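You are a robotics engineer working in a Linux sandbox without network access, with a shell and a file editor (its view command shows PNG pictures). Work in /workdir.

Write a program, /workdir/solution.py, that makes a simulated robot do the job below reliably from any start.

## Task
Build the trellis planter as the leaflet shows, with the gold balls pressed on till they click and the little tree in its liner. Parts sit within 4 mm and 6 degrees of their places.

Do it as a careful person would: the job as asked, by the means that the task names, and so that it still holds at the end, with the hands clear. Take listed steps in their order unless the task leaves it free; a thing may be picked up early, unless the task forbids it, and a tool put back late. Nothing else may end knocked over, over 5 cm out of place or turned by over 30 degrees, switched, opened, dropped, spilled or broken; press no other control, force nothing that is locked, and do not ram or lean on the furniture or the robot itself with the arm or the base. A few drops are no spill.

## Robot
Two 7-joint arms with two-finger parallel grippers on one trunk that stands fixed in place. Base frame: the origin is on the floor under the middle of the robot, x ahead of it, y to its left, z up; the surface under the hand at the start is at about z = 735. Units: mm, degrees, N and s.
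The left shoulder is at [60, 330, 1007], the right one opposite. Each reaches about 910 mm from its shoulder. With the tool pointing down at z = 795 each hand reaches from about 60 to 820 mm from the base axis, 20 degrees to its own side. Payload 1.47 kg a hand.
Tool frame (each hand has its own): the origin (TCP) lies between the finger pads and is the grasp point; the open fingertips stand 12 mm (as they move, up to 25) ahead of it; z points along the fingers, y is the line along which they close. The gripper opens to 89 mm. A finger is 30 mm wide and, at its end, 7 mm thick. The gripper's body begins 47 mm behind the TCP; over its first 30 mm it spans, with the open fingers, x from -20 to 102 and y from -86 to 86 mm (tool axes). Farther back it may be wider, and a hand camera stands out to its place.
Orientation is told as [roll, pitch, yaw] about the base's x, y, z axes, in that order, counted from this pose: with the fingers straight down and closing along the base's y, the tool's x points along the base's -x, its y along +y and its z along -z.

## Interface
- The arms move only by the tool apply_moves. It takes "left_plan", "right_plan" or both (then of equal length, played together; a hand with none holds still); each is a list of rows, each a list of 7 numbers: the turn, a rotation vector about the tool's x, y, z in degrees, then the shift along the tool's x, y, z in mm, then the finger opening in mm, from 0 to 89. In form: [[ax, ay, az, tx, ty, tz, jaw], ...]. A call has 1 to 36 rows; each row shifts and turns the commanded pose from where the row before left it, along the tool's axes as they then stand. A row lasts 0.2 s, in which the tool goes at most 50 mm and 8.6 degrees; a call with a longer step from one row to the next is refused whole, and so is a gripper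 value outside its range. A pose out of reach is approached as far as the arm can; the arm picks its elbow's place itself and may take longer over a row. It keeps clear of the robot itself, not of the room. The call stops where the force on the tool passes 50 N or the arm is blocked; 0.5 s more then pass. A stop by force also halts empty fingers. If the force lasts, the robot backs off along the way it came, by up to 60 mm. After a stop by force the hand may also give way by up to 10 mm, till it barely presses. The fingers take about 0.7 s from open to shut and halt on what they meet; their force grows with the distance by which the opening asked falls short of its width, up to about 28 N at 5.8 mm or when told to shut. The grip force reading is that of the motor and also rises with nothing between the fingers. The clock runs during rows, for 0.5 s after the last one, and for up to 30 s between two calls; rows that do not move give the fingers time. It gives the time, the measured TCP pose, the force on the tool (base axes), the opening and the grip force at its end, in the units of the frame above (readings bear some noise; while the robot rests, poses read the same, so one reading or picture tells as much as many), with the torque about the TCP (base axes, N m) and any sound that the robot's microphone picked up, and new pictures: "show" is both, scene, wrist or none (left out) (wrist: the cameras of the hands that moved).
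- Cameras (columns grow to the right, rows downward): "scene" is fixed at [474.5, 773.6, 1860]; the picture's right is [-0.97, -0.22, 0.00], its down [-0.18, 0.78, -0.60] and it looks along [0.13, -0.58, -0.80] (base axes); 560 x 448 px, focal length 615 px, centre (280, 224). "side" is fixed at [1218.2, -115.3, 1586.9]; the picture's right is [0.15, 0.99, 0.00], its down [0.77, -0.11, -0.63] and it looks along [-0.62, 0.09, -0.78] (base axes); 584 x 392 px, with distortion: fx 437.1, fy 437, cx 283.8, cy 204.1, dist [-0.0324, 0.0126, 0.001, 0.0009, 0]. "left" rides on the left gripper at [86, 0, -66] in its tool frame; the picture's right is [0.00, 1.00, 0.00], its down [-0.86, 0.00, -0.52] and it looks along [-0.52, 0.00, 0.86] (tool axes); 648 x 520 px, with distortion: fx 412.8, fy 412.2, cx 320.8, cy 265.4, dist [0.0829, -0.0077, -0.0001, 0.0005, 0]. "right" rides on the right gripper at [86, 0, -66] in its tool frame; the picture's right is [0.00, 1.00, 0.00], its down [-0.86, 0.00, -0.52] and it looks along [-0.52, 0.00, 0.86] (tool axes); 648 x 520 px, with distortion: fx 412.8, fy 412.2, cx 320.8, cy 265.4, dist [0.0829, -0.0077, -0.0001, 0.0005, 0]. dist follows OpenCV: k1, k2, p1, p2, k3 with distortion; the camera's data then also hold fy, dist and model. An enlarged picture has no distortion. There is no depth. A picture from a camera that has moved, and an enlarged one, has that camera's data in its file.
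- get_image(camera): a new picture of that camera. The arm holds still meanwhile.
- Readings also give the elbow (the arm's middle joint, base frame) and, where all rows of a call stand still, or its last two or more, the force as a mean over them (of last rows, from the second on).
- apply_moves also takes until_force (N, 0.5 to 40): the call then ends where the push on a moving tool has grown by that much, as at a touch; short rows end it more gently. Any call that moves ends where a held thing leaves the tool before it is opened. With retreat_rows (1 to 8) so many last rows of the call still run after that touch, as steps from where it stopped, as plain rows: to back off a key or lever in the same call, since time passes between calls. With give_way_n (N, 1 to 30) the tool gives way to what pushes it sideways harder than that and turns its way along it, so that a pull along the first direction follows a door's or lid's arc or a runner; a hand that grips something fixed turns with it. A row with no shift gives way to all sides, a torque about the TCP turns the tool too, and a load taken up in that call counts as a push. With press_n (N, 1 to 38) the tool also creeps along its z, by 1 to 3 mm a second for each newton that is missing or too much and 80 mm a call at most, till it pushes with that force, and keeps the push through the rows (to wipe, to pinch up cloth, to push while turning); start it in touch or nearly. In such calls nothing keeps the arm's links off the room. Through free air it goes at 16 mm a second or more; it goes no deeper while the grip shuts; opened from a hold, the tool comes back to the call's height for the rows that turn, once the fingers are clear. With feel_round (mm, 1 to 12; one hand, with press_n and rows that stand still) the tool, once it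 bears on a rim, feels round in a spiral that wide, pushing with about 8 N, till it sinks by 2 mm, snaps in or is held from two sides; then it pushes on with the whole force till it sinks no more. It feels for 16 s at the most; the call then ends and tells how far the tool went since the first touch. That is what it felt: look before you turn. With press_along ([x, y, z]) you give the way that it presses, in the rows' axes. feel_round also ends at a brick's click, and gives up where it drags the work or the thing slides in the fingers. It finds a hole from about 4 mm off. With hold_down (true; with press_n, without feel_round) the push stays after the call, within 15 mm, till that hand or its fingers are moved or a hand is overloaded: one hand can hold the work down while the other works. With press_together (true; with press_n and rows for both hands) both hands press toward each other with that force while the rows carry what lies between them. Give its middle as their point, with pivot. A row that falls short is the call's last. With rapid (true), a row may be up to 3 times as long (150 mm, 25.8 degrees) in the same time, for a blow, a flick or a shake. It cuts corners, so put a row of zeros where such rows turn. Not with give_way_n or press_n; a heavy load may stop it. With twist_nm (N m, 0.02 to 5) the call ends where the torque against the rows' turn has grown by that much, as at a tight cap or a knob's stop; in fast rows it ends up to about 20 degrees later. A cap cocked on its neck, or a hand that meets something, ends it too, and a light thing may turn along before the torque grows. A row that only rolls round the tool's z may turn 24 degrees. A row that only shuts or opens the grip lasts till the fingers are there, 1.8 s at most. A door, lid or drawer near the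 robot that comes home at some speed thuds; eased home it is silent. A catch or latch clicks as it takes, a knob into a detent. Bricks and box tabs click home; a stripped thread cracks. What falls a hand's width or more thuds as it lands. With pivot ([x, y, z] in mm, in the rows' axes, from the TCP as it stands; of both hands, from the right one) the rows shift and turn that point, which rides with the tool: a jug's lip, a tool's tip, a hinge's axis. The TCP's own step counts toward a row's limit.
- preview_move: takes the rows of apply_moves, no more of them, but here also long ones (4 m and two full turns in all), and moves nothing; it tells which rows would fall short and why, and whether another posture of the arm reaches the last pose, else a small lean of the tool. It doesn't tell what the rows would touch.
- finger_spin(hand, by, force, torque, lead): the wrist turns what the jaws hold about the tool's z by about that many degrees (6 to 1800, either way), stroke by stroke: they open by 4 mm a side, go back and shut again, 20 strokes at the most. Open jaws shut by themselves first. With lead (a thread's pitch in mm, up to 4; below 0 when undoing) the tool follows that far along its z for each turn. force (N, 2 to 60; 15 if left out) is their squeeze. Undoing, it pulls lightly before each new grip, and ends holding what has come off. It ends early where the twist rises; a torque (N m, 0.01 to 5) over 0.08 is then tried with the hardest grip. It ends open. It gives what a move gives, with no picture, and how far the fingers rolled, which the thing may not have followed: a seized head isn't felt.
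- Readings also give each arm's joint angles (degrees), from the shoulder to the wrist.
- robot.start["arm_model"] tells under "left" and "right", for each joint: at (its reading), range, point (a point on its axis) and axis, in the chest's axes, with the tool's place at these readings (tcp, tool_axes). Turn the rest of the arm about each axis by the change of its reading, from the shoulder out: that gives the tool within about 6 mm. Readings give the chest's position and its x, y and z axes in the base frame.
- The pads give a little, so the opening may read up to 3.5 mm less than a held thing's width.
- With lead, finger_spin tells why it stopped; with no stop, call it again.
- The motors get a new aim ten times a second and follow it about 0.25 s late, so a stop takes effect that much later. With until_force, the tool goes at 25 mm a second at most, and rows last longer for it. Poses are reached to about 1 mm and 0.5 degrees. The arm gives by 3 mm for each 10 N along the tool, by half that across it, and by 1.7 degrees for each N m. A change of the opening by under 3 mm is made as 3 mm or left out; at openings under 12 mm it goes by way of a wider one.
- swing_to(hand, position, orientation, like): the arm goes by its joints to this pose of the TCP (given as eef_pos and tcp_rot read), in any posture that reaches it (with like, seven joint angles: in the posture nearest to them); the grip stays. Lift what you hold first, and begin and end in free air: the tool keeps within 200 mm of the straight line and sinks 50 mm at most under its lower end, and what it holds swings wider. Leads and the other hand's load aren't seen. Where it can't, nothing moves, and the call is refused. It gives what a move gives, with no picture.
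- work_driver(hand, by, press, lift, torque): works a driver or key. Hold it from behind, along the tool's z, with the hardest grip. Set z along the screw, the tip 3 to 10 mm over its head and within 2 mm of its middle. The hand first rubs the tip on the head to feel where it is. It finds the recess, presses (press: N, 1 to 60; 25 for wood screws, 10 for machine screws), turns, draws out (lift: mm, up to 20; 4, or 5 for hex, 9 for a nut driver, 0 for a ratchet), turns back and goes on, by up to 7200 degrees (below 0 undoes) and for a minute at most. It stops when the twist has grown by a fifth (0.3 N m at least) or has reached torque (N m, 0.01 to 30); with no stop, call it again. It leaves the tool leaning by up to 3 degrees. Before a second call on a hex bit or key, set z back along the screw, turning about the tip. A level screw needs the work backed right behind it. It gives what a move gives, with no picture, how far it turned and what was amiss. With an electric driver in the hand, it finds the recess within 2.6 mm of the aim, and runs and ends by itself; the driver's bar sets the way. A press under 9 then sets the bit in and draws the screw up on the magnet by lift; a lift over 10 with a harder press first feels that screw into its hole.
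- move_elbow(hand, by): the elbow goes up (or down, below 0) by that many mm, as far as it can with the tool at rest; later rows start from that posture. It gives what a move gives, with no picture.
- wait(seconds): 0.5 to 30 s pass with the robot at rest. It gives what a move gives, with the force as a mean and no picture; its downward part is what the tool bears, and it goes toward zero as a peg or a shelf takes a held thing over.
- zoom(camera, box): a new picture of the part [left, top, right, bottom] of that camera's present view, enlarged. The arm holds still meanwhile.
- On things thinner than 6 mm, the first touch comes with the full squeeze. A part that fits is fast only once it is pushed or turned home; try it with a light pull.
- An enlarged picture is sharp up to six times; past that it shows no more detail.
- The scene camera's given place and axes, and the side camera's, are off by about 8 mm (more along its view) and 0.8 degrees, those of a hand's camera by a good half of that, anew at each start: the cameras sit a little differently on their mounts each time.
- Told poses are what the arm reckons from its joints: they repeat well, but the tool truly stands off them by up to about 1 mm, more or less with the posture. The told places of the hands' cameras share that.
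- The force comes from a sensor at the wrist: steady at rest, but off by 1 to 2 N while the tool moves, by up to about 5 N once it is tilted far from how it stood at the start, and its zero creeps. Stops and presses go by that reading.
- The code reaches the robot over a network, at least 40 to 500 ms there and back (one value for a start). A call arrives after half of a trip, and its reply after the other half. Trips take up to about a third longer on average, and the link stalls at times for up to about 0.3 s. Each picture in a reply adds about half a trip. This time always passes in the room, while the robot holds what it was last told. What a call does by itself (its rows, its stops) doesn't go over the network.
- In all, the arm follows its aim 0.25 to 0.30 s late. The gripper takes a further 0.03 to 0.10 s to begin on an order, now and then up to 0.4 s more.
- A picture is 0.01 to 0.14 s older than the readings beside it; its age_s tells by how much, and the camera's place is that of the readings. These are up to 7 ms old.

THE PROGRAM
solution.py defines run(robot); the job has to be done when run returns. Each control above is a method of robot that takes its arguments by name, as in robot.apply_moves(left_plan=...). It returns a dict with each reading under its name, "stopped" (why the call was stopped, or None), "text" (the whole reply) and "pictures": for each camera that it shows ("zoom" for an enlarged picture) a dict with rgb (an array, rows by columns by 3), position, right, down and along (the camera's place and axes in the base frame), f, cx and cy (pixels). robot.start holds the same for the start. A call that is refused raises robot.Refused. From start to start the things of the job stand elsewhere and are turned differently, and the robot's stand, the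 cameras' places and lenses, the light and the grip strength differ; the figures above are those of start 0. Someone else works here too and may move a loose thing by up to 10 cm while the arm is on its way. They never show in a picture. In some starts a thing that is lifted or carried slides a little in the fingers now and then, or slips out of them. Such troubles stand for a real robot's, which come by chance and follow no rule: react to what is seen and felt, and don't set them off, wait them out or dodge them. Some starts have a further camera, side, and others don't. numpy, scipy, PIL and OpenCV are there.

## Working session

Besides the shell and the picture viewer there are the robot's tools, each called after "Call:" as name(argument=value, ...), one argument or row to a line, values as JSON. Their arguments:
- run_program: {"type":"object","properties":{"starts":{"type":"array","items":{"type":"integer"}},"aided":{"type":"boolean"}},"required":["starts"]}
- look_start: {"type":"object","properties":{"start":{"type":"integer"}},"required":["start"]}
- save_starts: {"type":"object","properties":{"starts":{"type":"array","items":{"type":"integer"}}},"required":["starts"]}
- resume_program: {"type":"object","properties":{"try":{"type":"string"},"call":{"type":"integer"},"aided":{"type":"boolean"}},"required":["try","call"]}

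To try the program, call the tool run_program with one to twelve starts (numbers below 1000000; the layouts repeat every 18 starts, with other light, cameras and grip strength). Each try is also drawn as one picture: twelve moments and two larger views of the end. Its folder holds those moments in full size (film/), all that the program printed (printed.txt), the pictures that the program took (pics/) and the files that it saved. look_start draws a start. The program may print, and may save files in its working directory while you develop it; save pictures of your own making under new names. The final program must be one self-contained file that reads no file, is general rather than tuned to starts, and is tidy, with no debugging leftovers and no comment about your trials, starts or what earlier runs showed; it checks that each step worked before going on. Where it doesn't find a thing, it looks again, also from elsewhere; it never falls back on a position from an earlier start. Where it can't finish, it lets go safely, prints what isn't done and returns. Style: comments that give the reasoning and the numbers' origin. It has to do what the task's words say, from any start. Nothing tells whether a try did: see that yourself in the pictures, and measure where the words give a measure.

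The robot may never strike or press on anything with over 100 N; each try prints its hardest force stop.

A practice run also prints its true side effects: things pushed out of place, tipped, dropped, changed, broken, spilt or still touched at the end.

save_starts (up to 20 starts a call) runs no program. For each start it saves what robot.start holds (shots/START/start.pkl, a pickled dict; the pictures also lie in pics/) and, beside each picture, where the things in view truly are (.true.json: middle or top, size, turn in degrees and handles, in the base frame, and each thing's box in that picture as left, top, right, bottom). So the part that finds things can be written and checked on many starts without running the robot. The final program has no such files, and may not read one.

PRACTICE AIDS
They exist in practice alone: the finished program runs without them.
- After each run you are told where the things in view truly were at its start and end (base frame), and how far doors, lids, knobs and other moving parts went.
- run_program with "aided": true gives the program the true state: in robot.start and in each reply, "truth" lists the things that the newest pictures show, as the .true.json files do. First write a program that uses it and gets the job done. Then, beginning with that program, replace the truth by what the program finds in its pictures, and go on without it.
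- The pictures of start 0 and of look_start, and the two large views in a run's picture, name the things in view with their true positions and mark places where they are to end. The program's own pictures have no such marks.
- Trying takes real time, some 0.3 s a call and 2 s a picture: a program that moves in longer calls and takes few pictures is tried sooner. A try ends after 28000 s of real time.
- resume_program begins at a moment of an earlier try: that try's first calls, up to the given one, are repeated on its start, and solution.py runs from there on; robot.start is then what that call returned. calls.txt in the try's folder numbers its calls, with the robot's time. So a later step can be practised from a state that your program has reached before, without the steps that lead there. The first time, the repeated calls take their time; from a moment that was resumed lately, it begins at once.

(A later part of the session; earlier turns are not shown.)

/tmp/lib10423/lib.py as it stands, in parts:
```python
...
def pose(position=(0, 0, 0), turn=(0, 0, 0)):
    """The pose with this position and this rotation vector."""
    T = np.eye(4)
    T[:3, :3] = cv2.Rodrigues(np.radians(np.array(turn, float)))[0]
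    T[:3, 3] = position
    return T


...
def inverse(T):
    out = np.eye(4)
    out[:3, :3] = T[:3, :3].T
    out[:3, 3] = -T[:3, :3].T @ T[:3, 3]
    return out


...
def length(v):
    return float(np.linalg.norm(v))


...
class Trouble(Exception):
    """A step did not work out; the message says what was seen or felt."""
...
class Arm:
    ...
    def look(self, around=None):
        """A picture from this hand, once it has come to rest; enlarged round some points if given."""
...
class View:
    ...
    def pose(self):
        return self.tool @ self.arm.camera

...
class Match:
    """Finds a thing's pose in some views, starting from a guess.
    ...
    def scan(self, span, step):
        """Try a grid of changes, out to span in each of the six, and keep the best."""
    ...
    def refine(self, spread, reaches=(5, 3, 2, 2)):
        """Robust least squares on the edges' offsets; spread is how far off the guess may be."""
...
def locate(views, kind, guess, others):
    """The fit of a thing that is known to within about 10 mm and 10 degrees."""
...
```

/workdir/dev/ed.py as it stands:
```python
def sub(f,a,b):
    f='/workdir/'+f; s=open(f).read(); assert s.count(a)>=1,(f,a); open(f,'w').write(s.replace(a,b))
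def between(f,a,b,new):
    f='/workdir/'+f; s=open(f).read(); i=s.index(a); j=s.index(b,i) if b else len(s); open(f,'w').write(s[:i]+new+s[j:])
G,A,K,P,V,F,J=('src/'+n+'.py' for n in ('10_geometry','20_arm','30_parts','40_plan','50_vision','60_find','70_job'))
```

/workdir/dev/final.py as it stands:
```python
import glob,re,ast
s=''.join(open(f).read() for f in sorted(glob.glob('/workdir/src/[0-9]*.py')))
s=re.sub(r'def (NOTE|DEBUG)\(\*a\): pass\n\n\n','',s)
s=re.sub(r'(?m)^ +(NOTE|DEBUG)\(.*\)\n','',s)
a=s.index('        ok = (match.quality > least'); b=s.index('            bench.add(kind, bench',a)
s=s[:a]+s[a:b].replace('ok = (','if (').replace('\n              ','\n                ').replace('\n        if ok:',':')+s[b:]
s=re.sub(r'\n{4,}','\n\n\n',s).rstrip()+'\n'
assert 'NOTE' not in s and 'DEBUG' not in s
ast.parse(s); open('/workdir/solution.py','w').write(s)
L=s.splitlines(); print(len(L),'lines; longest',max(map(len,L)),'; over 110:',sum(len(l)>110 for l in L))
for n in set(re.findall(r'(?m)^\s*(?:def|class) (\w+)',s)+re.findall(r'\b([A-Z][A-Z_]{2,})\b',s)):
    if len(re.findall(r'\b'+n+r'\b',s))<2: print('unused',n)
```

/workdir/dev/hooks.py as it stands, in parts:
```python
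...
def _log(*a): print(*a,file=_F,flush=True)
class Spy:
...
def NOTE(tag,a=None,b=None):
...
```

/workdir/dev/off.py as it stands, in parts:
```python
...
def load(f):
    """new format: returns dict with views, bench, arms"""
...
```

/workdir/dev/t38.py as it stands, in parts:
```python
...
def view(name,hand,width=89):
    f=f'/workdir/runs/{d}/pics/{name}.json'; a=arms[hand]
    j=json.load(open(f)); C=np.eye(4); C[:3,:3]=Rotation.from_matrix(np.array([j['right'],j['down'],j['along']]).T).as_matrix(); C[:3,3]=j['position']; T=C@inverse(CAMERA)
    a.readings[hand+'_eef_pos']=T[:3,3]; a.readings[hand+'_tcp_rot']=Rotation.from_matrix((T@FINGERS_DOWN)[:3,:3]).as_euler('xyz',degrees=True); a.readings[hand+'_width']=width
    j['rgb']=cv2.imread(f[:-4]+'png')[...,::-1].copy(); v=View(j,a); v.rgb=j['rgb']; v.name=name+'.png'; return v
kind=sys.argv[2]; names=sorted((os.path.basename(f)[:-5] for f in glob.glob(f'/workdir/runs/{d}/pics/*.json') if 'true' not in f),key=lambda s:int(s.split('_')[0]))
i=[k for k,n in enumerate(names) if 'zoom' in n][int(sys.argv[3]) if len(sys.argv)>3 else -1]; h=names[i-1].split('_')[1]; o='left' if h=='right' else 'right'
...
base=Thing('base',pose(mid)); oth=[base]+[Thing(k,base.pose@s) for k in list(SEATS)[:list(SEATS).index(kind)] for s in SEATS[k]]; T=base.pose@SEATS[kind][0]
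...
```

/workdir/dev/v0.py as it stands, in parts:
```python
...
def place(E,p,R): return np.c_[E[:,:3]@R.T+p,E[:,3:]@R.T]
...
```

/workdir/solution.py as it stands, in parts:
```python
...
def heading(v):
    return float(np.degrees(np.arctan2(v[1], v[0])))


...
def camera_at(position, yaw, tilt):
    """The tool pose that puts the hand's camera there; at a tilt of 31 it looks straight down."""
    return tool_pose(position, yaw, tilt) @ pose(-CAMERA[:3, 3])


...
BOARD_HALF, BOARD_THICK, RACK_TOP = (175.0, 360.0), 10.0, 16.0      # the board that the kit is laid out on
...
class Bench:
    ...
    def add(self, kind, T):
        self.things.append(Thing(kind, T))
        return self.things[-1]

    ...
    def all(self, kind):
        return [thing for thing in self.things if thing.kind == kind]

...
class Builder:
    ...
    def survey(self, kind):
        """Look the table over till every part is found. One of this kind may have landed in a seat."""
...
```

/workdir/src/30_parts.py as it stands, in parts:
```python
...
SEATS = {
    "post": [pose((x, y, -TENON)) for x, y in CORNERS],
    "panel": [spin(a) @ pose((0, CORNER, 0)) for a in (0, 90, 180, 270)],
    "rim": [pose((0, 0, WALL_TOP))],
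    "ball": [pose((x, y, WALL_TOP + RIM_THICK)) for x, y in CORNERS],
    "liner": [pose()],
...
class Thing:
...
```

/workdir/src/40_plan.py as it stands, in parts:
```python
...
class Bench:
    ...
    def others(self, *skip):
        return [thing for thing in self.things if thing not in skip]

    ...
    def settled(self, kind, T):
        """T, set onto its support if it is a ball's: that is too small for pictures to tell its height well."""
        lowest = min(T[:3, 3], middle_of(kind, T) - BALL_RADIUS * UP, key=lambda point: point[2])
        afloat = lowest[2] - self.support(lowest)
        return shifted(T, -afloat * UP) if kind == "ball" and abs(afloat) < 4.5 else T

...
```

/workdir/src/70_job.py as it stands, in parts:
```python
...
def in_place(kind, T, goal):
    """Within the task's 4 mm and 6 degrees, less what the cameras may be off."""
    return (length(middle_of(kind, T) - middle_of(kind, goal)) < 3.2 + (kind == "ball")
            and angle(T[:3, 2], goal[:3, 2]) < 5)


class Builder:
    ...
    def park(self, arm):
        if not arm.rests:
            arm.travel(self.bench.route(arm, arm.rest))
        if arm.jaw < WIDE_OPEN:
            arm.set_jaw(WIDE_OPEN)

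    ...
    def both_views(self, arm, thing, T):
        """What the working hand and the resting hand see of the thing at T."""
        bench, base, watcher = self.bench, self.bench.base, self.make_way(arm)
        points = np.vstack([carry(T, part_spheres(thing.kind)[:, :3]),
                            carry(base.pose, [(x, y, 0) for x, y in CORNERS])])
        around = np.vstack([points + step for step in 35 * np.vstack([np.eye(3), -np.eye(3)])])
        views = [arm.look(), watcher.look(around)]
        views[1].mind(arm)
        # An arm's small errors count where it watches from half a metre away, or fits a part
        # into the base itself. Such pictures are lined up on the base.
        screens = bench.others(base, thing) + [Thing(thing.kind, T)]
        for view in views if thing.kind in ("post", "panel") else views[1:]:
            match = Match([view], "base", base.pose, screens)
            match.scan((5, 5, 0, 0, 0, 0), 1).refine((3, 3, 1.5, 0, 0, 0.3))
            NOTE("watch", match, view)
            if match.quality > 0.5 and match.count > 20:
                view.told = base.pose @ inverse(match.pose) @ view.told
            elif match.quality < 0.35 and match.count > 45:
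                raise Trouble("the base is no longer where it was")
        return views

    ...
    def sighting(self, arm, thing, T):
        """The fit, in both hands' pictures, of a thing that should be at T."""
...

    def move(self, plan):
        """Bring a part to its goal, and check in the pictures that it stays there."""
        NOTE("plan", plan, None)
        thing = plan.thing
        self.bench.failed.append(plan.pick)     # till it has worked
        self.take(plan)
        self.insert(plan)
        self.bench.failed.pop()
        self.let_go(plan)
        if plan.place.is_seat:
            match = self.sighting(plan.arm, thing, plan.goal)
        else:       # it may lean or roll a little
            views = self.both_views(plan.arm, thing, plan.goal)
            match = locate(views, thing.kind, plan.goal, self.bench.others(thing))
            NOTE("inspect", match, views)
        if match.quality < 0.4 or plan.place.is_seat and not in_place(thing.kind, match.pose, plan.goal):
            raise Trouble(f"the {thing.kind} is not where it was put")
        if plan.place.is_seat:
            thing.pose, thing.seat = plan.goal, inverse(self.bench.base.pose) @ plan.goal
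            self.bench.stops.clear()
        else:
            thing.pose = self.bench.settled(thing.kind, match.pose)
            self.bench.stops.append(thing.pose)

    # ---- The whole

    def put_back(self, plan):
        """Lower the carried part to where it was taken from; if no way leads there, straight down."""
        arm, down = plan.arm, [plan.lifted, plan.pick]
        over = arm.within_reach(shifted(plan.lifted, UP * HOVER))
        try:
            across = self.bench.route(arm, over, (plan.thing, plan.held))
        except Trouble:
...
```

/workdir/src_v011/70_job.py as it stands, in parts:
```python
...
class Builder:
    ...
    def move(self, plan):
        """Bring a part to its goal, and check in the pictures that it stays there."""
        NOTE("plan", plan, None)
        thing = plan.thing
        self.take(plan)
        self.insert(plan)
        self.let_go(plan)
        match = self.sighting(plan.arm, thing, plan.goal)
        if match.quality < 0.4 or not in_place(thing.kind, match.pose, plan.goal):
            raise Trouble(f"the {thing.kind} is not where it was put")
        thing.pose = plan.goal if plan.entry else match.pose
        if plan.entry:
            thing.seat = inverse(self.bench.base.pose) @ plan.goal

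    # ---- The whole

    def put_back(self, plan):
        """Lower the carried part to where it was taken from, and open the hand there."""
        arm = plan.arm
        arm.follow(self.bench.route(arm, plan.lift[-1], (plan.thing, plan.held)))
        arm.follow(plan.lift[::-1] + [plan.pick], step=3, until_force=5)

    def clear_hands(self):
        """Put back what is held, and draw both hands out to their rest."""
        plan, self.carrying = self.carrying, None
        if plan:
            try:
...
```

View /tmp/s_028_start90.png

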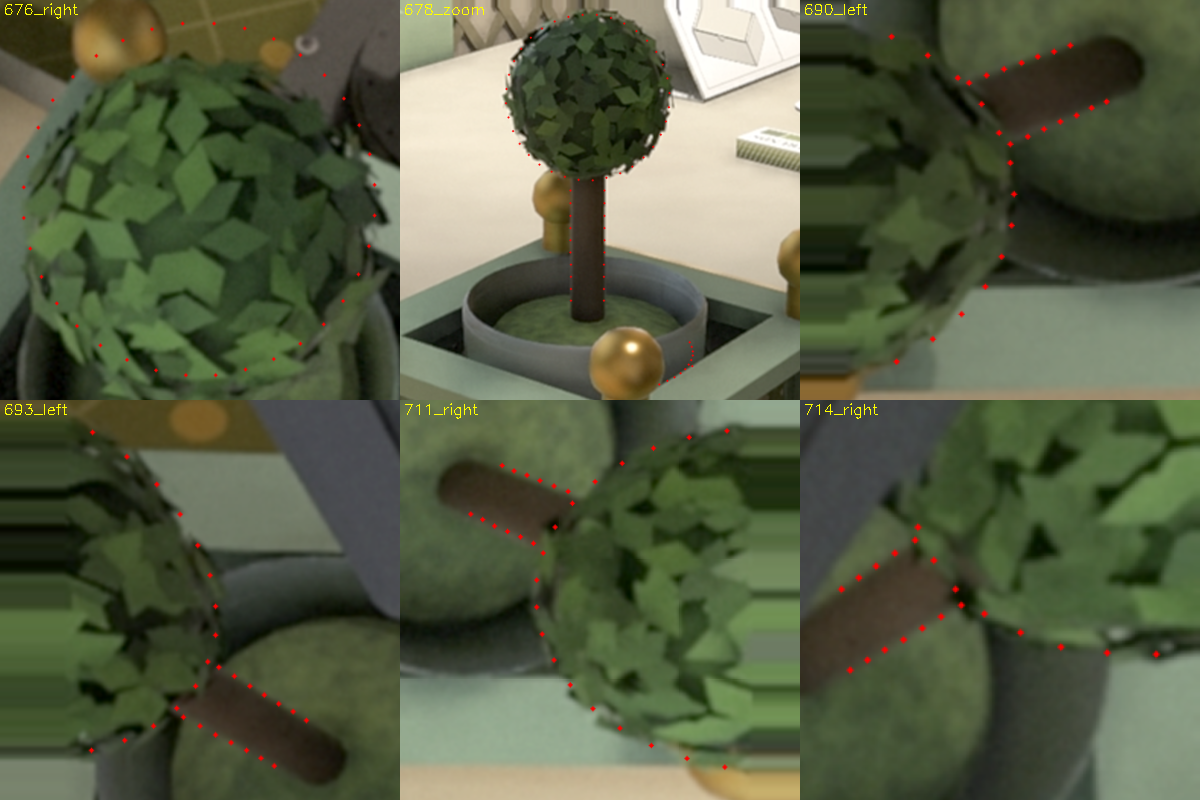

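```bash
cd /workdir/dev && cat mk49c.py mk.sh; sed -n 1,60p hooks.py; cat >> t38.py <<'E'
if kind=='tree':
  for k in range(3):
    sv=[view(n,n.split('_')[1]) for n in names[i+1+12*k:i+13+12*k]]
    if len(sv)<12: break
    mb=Match(sv,'base',base.pose,oth[1:]).scan((8,8,0,0,0,6),2).refine((5,5,0,0,0,3))
    m=locate(sv,kind,T,oth); print(k,'base %.2f'%mb.quality,mb.count,mb.change,'survey %.2f'%m.quality,m.count,m.change,len(m.views))
    m=Match(sv,kind,T,oth,fr).scan((3,3,6,0,0,0),1.5).refine((3,3,3,1,1,3)); print('   all views %.2f'%m.quality,m.count,m.change)
E
(python3 t38.py 028_start92 liner -3 > /tmp/b2.txt 2>&1 &); python3 t38.py 028_start90 tree; cat /tmp/b2.txt; ls ../runs/028_start92/pics | grep png | tail -32 | tr '\n' ' '
```

```text
import pickle,glob,base64,numpy as np
st=pickle.load(open('/workdir/shots/49/start.pkl','rb')); k=pickle.load(open('/workdir/runs/015_start49/0322_pre_ball.pkl','rb'))
pics={n:{**{a:b for a,b in st['pictures'][n].items() if a!='rgb'},'shape':st['pictures'][n]['rgb'].shape} for n in('left','right')}
blob=base64.b64encode(pickle.dumps(dict(st={a:b for a,b in st.items() if a!='pictures'},pics=pics,things=k['things'],arms=k['arms']))).decode()
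s=''.join(open(f).read() for f in sorted(glob.glob('/workdir/src/[0-9]*.py')))+open('/workdir/dev/hooks.py').read()
s+=f'''
import base64
_D=_pk.loads(base64.b64decode("{blob}"))
_si=Spy.__init__
def _sinit(s,robot):
    _si(s,robot); s.start={{**_D['st'],**robot.start,'pictures':{{n:{{**p,'rgb':np.full(p['shape'],128,np.uint8)}} for n,p in _D['pics'].items()}}}}
Spy.__init__=_sinit
def _prep(s):
    b=s.bench
    for k,T,seat in _D['things']: b.add(k,T).seat=seat
    b.base=b.all('base')[0]; bd=b.all('board')[0]; b.table=bd.pose[2,3]-BOARD_THICK; b.front=bd.pose[0,3]-BOARD_HALF[0]-35
    for a in s.arms:
        a.camera,a.bias,a.cast=_D['arms'][a.name]; off=np.array([-300,400*a.side,330]); a.rest=camera_at(b.base.position+off,heading(-off),-35)
    p=s.planner.next_plan('ball'); NOTE('plan',p); p.arm.jaw=0.0; s.carrying=p
    a=p.arm; T0=a.tool; a.get_ready(); T1=a.tool; W=a.posture(T1)[3]
    arc=[turned(T1,np.array([0,-k,0.]),W) for k in np.arange(0,181,7.5)]
    print(a.follow(arc)); print('fingers along',a.tool[:3,2]); a.readings.update(a.robot.apply_moves(left_plan=[[0,0,0,0,0,.3,27],[0,0,0,0,0,.3,27],[0,0,0,0,0,.3,18],[0,0,0,0,0,.3,18]])); a.set_jaw(0); print('width',a.width)
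    a.follow(arc[::-1]); a.get_ready(); a.travel(b.route(a,T0,(p.thing,p.held))); print('width',a.width)
    Plan.gripped=False; s.clear_hands(); raise Trouble('test over')
Builder.prepare=_prep
'''
open('/workdir/solution.py','w').write(s)
#!/bin/bash
cd /workdir; cat src/[0-9]*.py dev/hooks.py > solution.py; python3 -m py_compile solution.py && echo built


import pickle as _pk, time as _tm, traceback as _tb
np.set_printoptions(precision=1,suppress=True,linewidth=260)
_F=open('log.txt','w'); _T0=_tm.time()
def _log(*a): print(*a,file=_F,flush=True)
class Spy:
    def __init__(s,robot):
        s.r=robot; s.start=robot.start; s.Refused=robot.Refused; s.n=0; s.truth=robot.start.get('truth') or []; s.time=0; s.prev=[]
    def __getattr__(s,name):
        def call(**kw):
            s.n+=1
            if s.n>1000 or _tm.time()-_T0>2800: raise SystemError('dev cap')
            try: o=getattr(s.r,name)(**kw)
            except s.r.Refused as e:
                _log(s.n,name,'REFUSED',e); raise
            if o.get('pictures'): s.prev=s.truth; s.truth=o.get('truth') or []
            h=kw.get('hand') or ('left' if 'left_plan' in kw else 'right' if 'right_plan' in kw else None)
            if h and 'time_s' in o:
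                s.time=o['time_s']
                op=' '.join(f'{k[:5]}={v}' for k,v in kw.items() if k in('until_force','press_n','feel_round'))
                _log(str(s.n),name[:2],h[0],'%.0f'%o['time_s'],len(kw.get(h+'_plan',[])),op,*[str(x).replace(',','') for x in (o[h+'_eef_pos'],o[h+'_tcp_rot'],'F',o[h+'_contact_force'],'w',o[h+'_width'],o[h+'_finger_force'],'q',np.round(o[h+'_joint angles']).astype(int).tolist())],(o['stopped'] or '').replace("the force on the tool changed by as much as was asked; the commanded pose now lies on the row's line, as far along as the tool got",'TOUCH'),o.get('heard') or '')
            elif o.get('heard'): _log(s.n,name,o['heard'])
            return o
        return call
_H={'post':68,'panel':49,'rim':4.5,'liner':60,'tree':108,'ball':16.5,'base':-11}
_vi=View.__init__
def _init(s,picture,arm):
    _vi(s,picture,arm); s.raw=picture; s.rd={k:v for k,v in arm.readings.items() if k.startswith(('left_','right_'))}; s.n=_S.n; s.truth=_S.truth
View.__init__=_init
def _pack(v): return dict(pic={**v.raw,'rgb':cv2.imencode('.jpg',v.raw['rgb'],[1,97,cv2.IMWRITE_JPEG_SAMPLING_FACTOR,cv2.IMWRITE_JPEG_SAMPLING_FACTOR_444])[1]},rd=v.rd,hand=v.arm.name,told=v.told,n=v.n,truth=v.truth)
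def _save(tag,views,**kw):
    _pk.dump(dict(views=[_pack(v) for v in views],things=[(t.kind,t.pose,t.seat) for t in _B.bench.things],arms={a.name:(a.camera,a.bias,a.cast) for a in _B.arms},**kw),open(f'{_S.n:04d}_{tag}.pkl','wb'))
def _vs(kind,T,views):
    c=carry(T,(0,0,_H[kind])); tr=[t for v in views for t in v.truth if kind in t['name']]
    if not tr: return ''
    t=min(tr,key=lambda t:length(t['centre']-c)); return 'vs %s tilt %.1f/%s'%(c-t['centre'],angle(T[:3,2],UP),t.get('tilt'))
def DEBUG(kind,ok,q,T=None,n=0):
    if kind=='cal': _log('CAL n',ok,'rms %.2f'%q.fun.std(),q.x[:3],q.x[3:6]*10,q.x[10:]*10)
    elif ok or q>.5: _log('FIND',kind,ok,'q %.2f n %d'%(q,n),T[:3,3],'tilt %.0f'%angle(T[:3,2],UP))
_ts=take_stock
def take_stock(bench,views):
    _save('stock',views); t=_tm.time(); _ts(bench,views)
    _log('STOCK %.0fs'%(_tm.time()-t),'missing',[k for k in SEATS if bench.missing(k)])
    for x in bench.things:
        if x.kind in SEATS and x.seat is None: _log('  HAVE',x.kind,x.position,_vs(x.kind,x.pose,views))
    for t in {(t['name'],tuple(t['centre']),t.get('tilt')) for v in views for t in v.truth if 'centre' in t}:
        k=next((k for k in SEATS if k in t[0] and 'rack' not in t[0]),None)
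        if k and not any(length(carry(x.pose,(0,0,_H[k]))-t[1])<6 for x in bench.all(k)): _log('  UNFOUND',*t)
_bi=Builder.__init__
def _binit(s,robot):
    global _B
    _B=s; _bi(s,robot)
Builder.__init__=_binit
def NOTE(tag,a=None,b=None):
    if tag=='plan': _log('PLAN',a.thing.kind,a.arm.name,a.thing.position,'tilt %.0f'%a.thing.tilt,'->',a.goal[:3,3],'seat' if a.place.is_seat else 'STOP tilt %.0f'%angle(a.goal[:3,2],UP),'slant %.0f/%.0f d%.0f cost %.1f'%(slant(a.pick),slant(a.goal@a.grip.pose),a.grip.depth,a.cost),'nudge %.0f'%length(turn_between(a.grip.nudge,np.eye(4))))
    elif tag=='near': _log('  NEAR',a.kind,a.position[:2],*['q %.2f n %d'%(m.quality,m.count) for m in b])
    elif tag=='watch': _log('  watch q %.2f n %d'%(a.quality,a.count),a.change[:3])
    elif isinstance(a,Match):
        _log(' ',tag.upper(),a.kind,'q %.2f n %d'%(a.quality,a.count),a.change,_vs(a.kind,a.pose,b))
base [614.6  -9.4 767.5]
028_start90 678_zoom sighting 0.50 104 [-4.  -2.9  4.3  0.   0.6  0. ]
survey 0.74 105 [-0.   0.1  1.2  0.1  0.8  0. ]
0 base 0.78 375 [ 1.4  0.3 -0.  -0.   0.   0.3] survey 0.74 105 [-0.   0.1  1.2  0.1  0.8  0. ] 4
   all views 0.73 105 [ 0.1 -0.1  1.4 -0.   0.7  0. ]
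1 base 0.83 479 [-0.2 -0.5 -0.   0.   0.   0. ] survey 0.64 254 [ 1.  -0.1  0.1  0.5  0.3  0. ] 7
   all views 0.64 270 [ 1.5 -0.1  0.6  0.5 -0.1  0. ]
2 base 0.87 427 [ 0.3 -0.5 -0.  -0.  -0.  -0.1] survey 0.55 148 [ 0.6  0.1  1.   0.7  0.1 -0. ] 8
   all views 0.59 148 [ 0.6  0.2  1.1  0.8  0.1 -0. ]
base [615.2 -10.9 766.3]
028_start92 508_zoom sighting 0.68 281 [ 0.6  0.8  1.3  0.6  0.4 -0. ]
survey 0.67 403 [ 1.3 -0.8  2.4  0.   0.3 -0.1]
451_right.png 453_left.png 460_right.png 463_zoom.png 471_right.png 473_zoom.png 480_right.png 482_left.png 490_right.png 492_zoom.png 495_right.png 497_zoom.png 506_right.png 508_zoom.png 516_left.png 519_left.png 522_left.png 525_left.png 528_left.png 531_left.png 536_right.png 539_right.png 543_right.png 546_right.png 549_right.png 552_right.png 557_right.png 559_left.png 566_right.png 568_zoom.png 578_right.png 580_zoom.png 
```

```bash
cd /workdir/dev && cat > e97.py <<'E'
from ed import *
sub(J,'''        views = [arm.look(), watcher.look(around)]
''','''        views = [arm.look(around if arm.rests else None), watcher.look(around)]
''')
sub(J,'''        for view in views if thing.kind in ("post", "panel") else views[1:]:
''','''        for view in views if arm.rests or thing.kind in ("post", "panel") else views[1:]:
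''')
sub(J,'''    def move(self, plan):
''','''    def seen_seated(self, plan):
        """Whether the part is in its seat. From close by, leaves or thin walls can mislead; from the side, less so."""
        def confirmed():
            match = self.sighting(plan.arm, plan.thing, plan.goal)
            return match.quality > 0.4 and in_place(plan.thing.kind, match.pose, plan.goal)

        if confirmed():
            return True
        self.park(plan.arm)
        return confirmed()

    def move(self, plan):
''')
between(J,'''        if plan.place.is_seat:
            match = self.sighting(plan.arm, thing, plan.goal)''','''    # ---- The whole''','''        thing.pose = plan.goal
        if plan.place.is_seat:
            if not self.seen_seated(plan):
                raise Trouble(f"the {thing.kind} is not to be seen in its seat")
            thing.seat = inverse(self.bench.base.pose) @ plan.goal
            self.bench.stops.clear()
        else:       # it may lean or roll a little
            views = self.both_views(plan.arm, thing, plan.goal)
            match = locate(views, thing.kind, plan.goal, self.bench.others(thing))
            NOTE("inspect", match, views)
            if match.quality < 0.4:
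                raise Trouble(f"the {thing.kind} is not where it was put")
            thing.pose = self.bench.settled(thing.kind, match.pose)
            self.bench.stops.append(thing.pose)

''')
E
python3 e97.py; sed -i 's/,q.x\[10:\]\*10)/)/' hooks.py
cat > t39.py <<'E'
"""seat check of the survey under small calibration changes: args run, kind, number of surveys at the end (or first pic)"""
exec(open('t38.py').read().split("kind=sys.argv[2]")[0])
pickle.dump(dict(mid=mid,arms={h:(a.camera,a.bias,a.cast) for h,a in arms.items()}),open(f'/tmp/cal_{d}.pkl','wb'))
kind=sys.argv[2]; names=sorted((os.path.basename(f)[:-5] for f in glob.glob(f'/workdir/runs/{d}/pics/*.json') if 'true' not in f),key=lambda s:int(s.split('_')[0]))
rng=np.random.default_rng(0); B={h:a.bias for h,a in arms.items()}
for first in sys.argv[3:]:
    i=names.index(first+'_left'); sv=[view(n,n.split('_')[1]) for n in names[i:i+12]]; o=[];o2=[]
    for _ in range(8):
        for h,a in arms.items(): a.bias=B[h]+rng.normal(0,.5,3)
        base=Thing('base',pose(mid+rng.normal(0,.8,3),(0,0,90*rng.integers(4)))); oth=[base]+[Thing(k,base.pose@s) for k in list(SEATS)[:list(SEATS).index(kind)] for s in SEATS[k]]; T=base.pose@SEATS[kind][0]
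        m=locate(sv,kind,T,oth); o.append('%.2f/%.1f'%(m.quality,length(m.change[:3])))
    print(d,first,*o,flush=True)
E
(python3 t39.py 028_start85 tree 710 768 826 > /tmp/b2.txt 2>&1 &); python3 t39.py 028_start90 tree 684 725 767; sleep 2; cat /tmp/b2.txt; ls ../shots | tr '\n' ' '; tail -12 hooks.py
```

```text
base [614.6  -9.4 767.5]
028_start90 684 0.69/1.5 0.70/0.8 0.70/2.8 0.78/1.9 0.67/1.3 0.62/1.9 0.71/2.0 0.72/2.6
028_start90 725 0.61/2.0 0.64/2.4 0.61/1.2 0.59/0.9 0.61/2.0 0.61/2.4 0.58/0.5 0.63/0.5
028_start90 767 0.51/2.3 0.55/1.7 0.62/2.0 0.54/1.4 0.47/3.9 0.45/3.4 0.56/3.5 0.56/1.6
base [616.2  -9.5 766.9]
028_start85 710 0.29/7.9 0.27/7.4 0.28/8.7 0.14/2.3 0.13/2.6 0.36/5.5 0.32/9.4 0.26/6.6
028_start85 768 0.12/2.9 0.35/11.3 0.24/7.2 0.25/7.9 0.45/10.9 0.15/7.7 0.12/6.1 0.30/4.5
028_start85 826 0.16/2.2 0.31/7.1 0.18/6.3 0.22/4.8 0.28/6.2 0.22/4.8 0.24/5.9 0.22/5.2
0 1 10 11 12 13 14 15 16 17 18 2 21 3 4 49 5 6 7 8 9     elif isinstance(a,Match):
        _log(' ',tag.upper(),a.kind,'q %.2f n %d'%(a.quality,a.count),a.change,_vs(a.kind,a.pose,b))
        _save(tag+'_'+a.kind,b,kind=a.kind,guess=a.guess,frame=a.frame,pose=a.pose,others=[(t.kind,t.pose) for t in a.others])
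    elif tag=='trouble': _log('TROUBLE',_S.n,a); print('   at call',_S.n)
    else: _log(' ',tag.upper(),a,np.round(b,1) if b is not None else '')
_run=run
def run(robot):
    global _S
    _S=Spy(robot)
    try: _run(_S)
    except Exception as e:
        _log(_tb.format_exc()); print('CRASH',repr(e)[:150])
```

Call:
save_starts(
  starts=[85,90],
)

```text
shots/85: start.pkl, pics/000_scene.true.json, pics/000_right.true.json, pics/000_left.true.json, pics/000_side.true.json
shots/90: start.pkl, pics/000_scene.true.json, pics/000_right.true.json, pics/000_left.true.json, pics/000_side.true.json
```

```bash
cd /workdir/dev && cat > mk85.py <<'E'
import pickle,glob,base64,numpy as np
st=pickle.load(open('/workdir/shots/85/start.pkl','rb')); k=pickle.load(open('/tmp/cal_028_start85.pkl','rb'))
pics={n:{**{a:b for a,b in st['pictures'][n].items() if a!='rgb'},'shape':st['pictures'][n]['rgb'].shape} for n in('left','right')}
blob=base64.b64encode(pickle.dumps(dict(st={a:b for a,b in st.items() if a!='pictures'},pics=pics,mid=k['mid'],arms=k['arms']))).decode()
s=''.join(open(f).read() for f in sorted(glob.glob('/workdir/src/[0-9]*.py')))+open('/workdir/dev/hooks.py').read()
s+=f'''
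import base64
_D=_pk.loads(base64.b64decode("{blob}"))
_si=Spy.__init__
def _sinit(s,robot):
    _si(s,robot); s.resumed=robot.start.get('time_s',1)>0
    if s.resumed: s.start={{**_D['st'],**robot.start,'pictures':{{n:{{**p,'rgb':np.full(p['shape'],128,np.uint8)}} for n,p in _D['pics'].items()}}}}
Spy.__init__=_sinit
_p0=Builder.prepare
def _prep(s):
    if not _S.resumed: return _p0(s)
    b=s.bench; b.base=b.add('base',pose(_D['mid'])); y=_D['mid'][1]
    for k in('board','pegs'): bd=b.add(k,pose((695,y,_D['mid'][2]-22)))
    for k in list(SEATS)[:-1]:
        for seat in SEATS[k]: t=b.add(k,b.base.pose@seat); t.seat=seat; t.clicked=True
    for i in range(4): b.add('post rack',pose((560,y-172-52*i,745))); b.add('panel rack',pose((625+58*i,y+280,745),(0,0,90)))
    b.add('rim rack',pose((794,y,759)))
    b.table=bd.pose[2,3]-BOARD_THICK; b.front=bd.pose[0,3]-BOARD_HALF[0]-35
    for a in s.arms:
        a.camera,a.bias,a.cast=_D['arms'][a.name]; off=np.array([-300,400*a.side,330]); a.rest=camera_at(b.base.position+off,heading(-off),-35)
    s.survey('tree')
Builder.prepare=_prep
_f0=Builder.fit_all
def _fit(s,kind):
    _f0(s,kind)
    if kind in('liner','tree') and (kind=='tree' or not _S.resumed) or not _S.resumed:
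        for a in s.arms: s.park(a)
        for t in s.bench.all(kind)[-2:]: _log('SECOND LOOK'); s.sighting(s.arms[1],t,t.pose)
    if kind=='tree' and not _S.resumed:
        for _ in range(3):
            _log('FORCED SURVEY')
            for t in s.bench.all('tree'): t.seat=None
            s.survey('tree')
Builder.fit_all=_fit
'''
open('/workdir/solution.py','w').write(s)
E
python3 mk85.py && python3 -m py_compile ../solution.py
```

```text
(no output)
```

Call:
resume_program(
  try="028_start85",
  call=689,
  aided=true,
)

```text
start 85: the program ran to its end; ended at 1470 s after 94 calls; force stops 0; side effects: none; picture: runs/030_start85/film.png
truly, at the start (base frame, mm): grooved post middle [560.0, -182.0, 813.0], turned -90.0 degrees; grooved post middle [560.0, -234.0, 813.0], turned -90.0 degrees; grooved post middle [560.0, -286.0, 813.0], turned -90.0 degrees; grooved post middle [560.0, -338.0, 813.0], turned -90.0 degrees; trellis panel middle [625.0, 270.0, 794.0], turned -90.0 degrees; trellis panel middle [683.0, 270.0, 794.0], turned -90.0 degrees; trellis panel middle [741.0, 270.0, 794.0], turned -90.0 degrees; trellis panel middle [799.0, 270.0, 794.0], turned -90.0 degrees; planter rim middle [794.0, -10.0, 763.0], turned -90.0 degrees; zinc liner middle [797.0, -269.0, 805.0], turned -52.0 degrees; silk box tree middle [652.0, -350.0, 853.0], turned -58.0 degrees; ball finial middle [524.0, 341.0, 761.0], turned 150.0 degrees; ball finial middle [604.0, 368.0, 746.0], turned -178.0 degrees; ball finial middle [598.0, 182.0, 761.0], turned 36.0 degrees; ball finial middle [663.0, 168.0, 761.0], turned -89.0 degrees; planter base middle [615.0, -10.0, 756.0], turned -90.0 degrees
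truly, at the end (base frame, mm): grooved post middle [557.0, -68.0, 819.0], turned -89.0 degrees; grooved post middle [557.0, 48.0, 819.0], turned 0.0 degrees; grooved post middle [673.0, -68.0, 819.0], turned -92.0 degrees; grooved post middle [673.0, 48.0, 819.0], turned 0.0 degrees; trellis panel middle [616.0, 48.0, 816.0], turned 0.0 degrees; trellis panel middle [558.0, -10.0, 816.0], turned -90.0 degrees; trellis panel middle [616.0, -67.0, 816.0], turned 0.0 degrees; trellis panel middle [674.0, -10.0, 816.0], turned -90.0 degrees; planter rim middle [615.0, -10.0, 871.0], turned 0.0 degrees; zinc liner middle [615.0, -11.0, 827.0], turned 85.0 degrees; silk box tree middle [614.0, -12.0, 880.0], turned -153.0 degrees; ball finial middle [557.0, -68.0, 893.0], turned 106.0 degrees; ball finial middle [673.0, -68.0, 893.0], turned -66.0 degrees; ball finial middle [673.0, 48.0, 893.0], turned 150.0 degrees; ball finial middle [557.0, 48.0, 893.0], turned 136.0 degrees
The planter is built.
```

Call:
run_program(
  starts=[90],
  aided=true,
)

```text
start 90: the program ran to its end; ended at 1167 s after 657 calls; force stops 0; side effects: none; picture: runs/031_start90/film.png
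truly, at the start (base frame, mm): grooved post middle [560.0, -182.0, 813.0], turned -90.0 degrees; grooved post middle [560.0, -234.0, 813.0], turned -90.0 degrees; grooved post middle [560.0, -286.0, 813.0], turned -90.0 degrees; grooved post middle [560.0, -338.0, 813.0], turned -90.0 degrees; trellis panel middle [625.0, 270.0, 794.0], turned -90.0 degrees; trellis panel middle [683.0, 270.0, 794.0], turned -90.0 degrees; trellis panel middle [741.0, 270.0, 794.0], turned -90.0 degrees; trellis panel middle [799.0, 270.0, 794.0], turned -90.0 degrees; planter rim middle [794.0, -10.0, 763.0], turned -90.0 degrees; zinc liner middle [660.0, -194.0, 805.0], turned 127.0 degrees; silk box tree middle [760.0, -327.0, 853.0], turned -78.0 degrees; ball finial middle [523.0, 337.0, 761.0], turned -166.0 degrees; ball finial middle [533.0, 143.0, 761.0], turned 107.0 degrees; ball finial middle [681.0, 132.0, 761.0], turned -64.0 degrees; ball finial middle [828.0, 94.0, 761.0], turned -58.0 degrees; serviette middle [731.0, 797.0, 751.0], its own corners [[751.0, 872.0, 736.0], [805.0, 751.0, 736.0], [763.0, 696.0, 736.0], [659.0, 844.0, 736.0]], 25% lying open
truly, at the end (base frame, mm): grooved post middle [673.0, 48.0, 819.0], turned -90.0 degrees; grooved post middle [557.0, -68.0, 819.0], turned -90.0 degrees; grooved post middle [557.0, 48.0, 819.0], turned 0.0 degrees; grooved post middle [673.0, -68.0, 819.0], turned -90.0 degrees; trellis panel middle [558.0, -10.0, 816.0], turned -90.0 degrees; trellis panel middle [616.0, 48.0, 816.0], turned 0.0 degrees; trellis panel middle [616.0, -68.0, 816.0], turned 0.0 degrees; trellis panel middle [674.0, -10.0, 816.0], turned -90.0 degrees; planter rim middle [615.0, -10.0, 871.0], turned -90.0 degrees; zinc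 liner middle [615.0, -11.0, 827.0], turned -174.0 degrees; silk box tree middle [614.0, -10.0, 880.0], turned -48.0 degrees; ball finial middle [557.0, -68.0, 893.0], turned 177.0 degrees; ball finial middle [673.0, -68.0, 893.0], turned 105.0 degrees; ball finial middle [557.0, 48.0, 893.0], turned 85.0 degrees; ball finial middle [673.0, 48.0, 893.0], turned -16.0 degrees
The planter is built.
```

```bash
cd /workdir && cp dev/solution_v028.py solution.py; ls runs | tail -3; for d in $(ls -d runs/* | tail -2); do echo == $d; grep -v "^[0-9]" $d/log.txt | grep -v "NEAR\|watch\|HAVE\|FIND \(post\|panel\|ball\|rim\)" | awk '/PLAN (liner|tree)/{p=1} /SECOND/{c=2} p||c-->0||/CAL|TROUBLE/' | cut -c1-170; done
```

```text
028_start94
030_start85
031_start90
== runs/030_start85
PLAN tree right [ 646.9 -284.1  781.4] tilt 87 -> [ 636.4 -234.5  744.9] STOP tilt 0 slant 17/80 d12 cost 16.5 nudge 0
  PRE tree q 0.82 n 97 [ 0.5 -0.4  0.1 -0.  -0.   0.1] vs [0.1 1.1 0.5] tilt 87.4/88
  GAUGE tree q 0.69 n 170 [-2.1  0.3 -1.9  0.  -0.6  0. ] vs [-0.6 -1.5 -1.9] tilt 0.4/0
  ENTERED True 22.2
  LOWERED True -1.1
  INSPECT tree q 0.76 n 206 [ 1.   3.  -1.6  0.3  0.2 -0. ] vs [-1.  -2.4 -1.7] tilt 0.4/0
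PLAN tree right [ 636.4 -237.9  743.3] tilt 0 -> [614.  -10.3 771.4] seat slant 10/10 d22 cost 5.8 nudge 0
  PRE tree q 0.84 n 122 [0.7 3.5 0.1 0.1 0.1 0.1] vs [-0.4  1.3 -1.7] tilt 0.2/0
  GAUGE tree q 0.58 n 268 [ 0.3 -0.8  1.1 -0.2  0.4 -0. ] vs [-0.3  1.3  0. ] tilt 0.5/1
  GAUGE tree q 0.57 n 268 [ 0.3 -0.8  1.1 -0.2  0.4 -0. ] vs [-0.3  1.3  0. ] tilt 0.5/1
  ENTERED True 108.8
  LOWERED True 0.1
  INSPECT tree q 0.66 n 92 [ 0.3  0.8  0.2 -0.3 -0.   0. ] vs [-1.1  1.6 -0.5] tilt 0.3/0
SECOND LOOK
  INSPECT tree q 0.75 n 112 [-0.6  0.7  0.2 -0.5 -0.1 -0. ] vs [-1.   0.7 -0.4] tilt 0.5/0
== runs/031_start90
CAL n 6 rms 0.56 [ 6.2  0.6 -6.2] [ 2.4 -6.6 -0.2]
CAL n 6 rms 0.16 [ 1.2 -1.  -3. ] [ 3.9 -1.3  0.7]
SECOND LOOK
  INSPECT post q 0.84 n 374 [ 0.1 -0.3  0.9 -0.1  0.3 -0.3] vs [-0.5 -0.1  0.9] tilt 0.3/0
SECOND LOOK
  INSPECT post q 0.91 n 362 [ 0.4  0.   0.4 -0.2  0.3 -0.7] vs [-0.   0.1  0.4] tilt 0.3/0
SECOND LOOK
  INSPECT panel q 0.73 n 496 [-0.   0.8  0.3  0.3 -0.3  0.2] vs [-1.6 -0.7  0.3] tilt 0.4/0
SECOND LOOK
  INSPECT panel q 0.76 n 281 [0.  0.3 0.5 0.3 0.1 0.2] vs [-0.7 -1.   0.5] tilt 0.3/0
SECOND LOOK
  INSPECT rim q 0.95 n 781 [ 0.9  0.   0.3 -0.1  0.  -0.3] vs [-0.6  0.1  0.8] tilt 0.1/0
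SECOND LOOK
  INSPECT ball q 0.83 n 134 [ 0.6  0.6  0.4 -0.5 -0.1  0. ] vs [ 0.1  0.6 -0.1] tilt 0.5/0
SECOND LOOK
  INSPECT ball q 0.96 n 136 [ 0.7  0.4  0.4 -0.1  0.3  0. ] vs [ 0.1  0.4 -0.1] tilt 0.3/0
PLAN liner right [ 660.1 -193.8  746.5] tilt 0 -> [614.5  -9.9 767. ] seat slant 0/0 d4 cost 14.1 nudge 0
  PRE liner q 0.63 n 179 [ 0.5 -0.4 -0.2  0.   0.2 -0.5] vs [ 0.  -0.6  1.1] tilt 0.1/0
  GAUGE liner q 0.75 n 316 [-0.3 -0.3  0.1  2.  -0.2 -0.1] vs [ 0.4 -0.1  0.9] tilt 1.6/2
  GAUGE liner q 0.76 n 316 [ 0.  -0.1  0.   0.1  0.   0. ] vs [ 0.4 -0.1  1.3] tilt 0.4/0
  ENTERED True 102.0
  LOWERED True 1.6
  INSPECT liner q 0.74 n 273 [-0.8 -1.5  0.6 -0.1  0.2 -0. ] vs [ 0.4 -0.4  0.6] tilt 0.2/0
SECOND LOOK
  INSPECT liner q 0.64 n 237 [-0.9 -0.4  0.7  0.4  0.4  0. ] vs [-0.6  0.1  0.7] tilt 0.6/0
PLAN tree right [ 760.3 -327.2  744.8] tilt 0 -> [614.5  -9.9 771.5] seat slant 10/10 d22 cost 5.8 nudge 0
  PRE tree q 0.83 n 125 [ 0.2  0.7 -0.   0.1  0.1 -0. ] vs [-0.   0.9 -0.2] tilt 0.1/0
  GAUGE tree q 0.80 n 264 [-0.2 -1.   0.7  0.2 -0.4  0. ] vs [0.7 0.8 1. ] tilt 0.7/1
  ENTERED True 109.1
  LOWERED True 1.0
  INSPECT tree q 0.72 n 92 [-0.2 -0.2  0.2 -0.   0.1  0. ] vs [ 0.6 -0.1 -0.3] tilt 0.1/0
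SECOND LOOK
  INSPECT tree q 0.71 n 112 [-0.5  0.4  0.2  0.3  0.4  0. ] vs [ 0.3  0.1 -0.3] tilt 0.5/0
FORCED SURVEY
  BASE 0.7453083109919572 [-0.5 -0.4 -0.   0.  -0.   0. ]
FIND seat tree True q 0.68 n 0 [613.4  -9.1 772.5] tilt 0
STOCK 0s missing []
FORCED SURVEY
  BASE 0.8343558282208589 [ 0.5 -0.8 -0.  -0.  -0.   0. ]
FIND seat tree True q 0.62 n 0 [613.2  -9.9 772.6] tilt 0
STOCK 0s missing []
FORCED SURVEY
  BASE 0.8849765258215962 [ 0.7 -0.4 -0.   0.   0.   0.1]
FIND seat tree True q 0.62 n 0 [615.4 -10.5 772.8] tilt 1
STOCK 0s missing []
```

```bash
cd /workdir; awk '/PRE tree/{c=6} c-->0' runs/030_start85/log.txt | head -6 | cut -c1-120; for d in runs/026_* runs/028_*; do echo "$d $(tail -1 $d/calls.txt | cut -d' ' -f2) $(stat -c %y $d/film.png | cut -c12-16)"; done | sort -k2 -n | tail -6; md5sum solution.py runs/028_start94/solution.py
```

```text
  PRE tree q 0.82 n 97 [ 0.5 -0.4  0.1 -0.  -0.   0.1] vs [0.1 1.1 0.5] tilt 87.4/88
47 ap r 1384 3  [605.0 -157.3 845.9] [-15.2 7.1 99.3] F [0.8 0.5 -0.2] w 36.0 0.1 q [14 20 6 116 -22 31 117]  
48 ap r 1387 12 until=6 [618.2 -160.0 799.8] [-15.2 7.0 99.3] F [0.9 0.7 -0.3] w 36.0 0.0 q [15 27 4 114 -24 26 118]  
49 ap r 1388 1  [618.1 -160.0 799.7] [-15.2 7.1 99.3] F [0.7 0.9 -0.3] w 12.5 27.8 q [15 27 4 114 -24 26 118]  
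50 ap r 1391 10  [617.5 -191.2 829.7] [-15.2 6.8 99.8] F [0.7 0.5 -1.3] w 12.5 27.8 q [11 22 5 117 -21 28 112]  
51 ap r 1396 19  [636.9 -248.2 897.8] [0.2 -79.8 89.5] F [0.3 -1.3 -1.0] w 12.5 27.8 q [-36 48 28 90 56 81 49]  
runs/026_start78 1242.6 00:00
runs/026_start82 1253.3 00:00
runs/028_start90 1349.5 00:00
runs/028_start87 1422.5 00:00
runs/028_start85 1560.0 00:00
runs/026_start81 2400.1 00:00
0c401a2f03597741047a13e8c2b18135  solution.py
0c401a2f03597741047a13e8c2b18135  runs/028_start94/solution.py
```

```bash
cd /workdir && python3 dev/final.py && cp solution.py dev/solution_v032.py && rm -rf src_v032 && cp -r src src_v032 && python3 -c "import solution" && grep -c "open(\|pickle\|truth" solution.py; diff dev/solution_v028.py solution.py | grep -c '^[<>]'; md5sum solution.py
```

```text
2058 lines; longest 119 ; over 110: 14
unused TCP
unused INTER_LINEAR
0
74
bc4baef6cac9c324ccfbbccc2d0cd22e  solution.py
```

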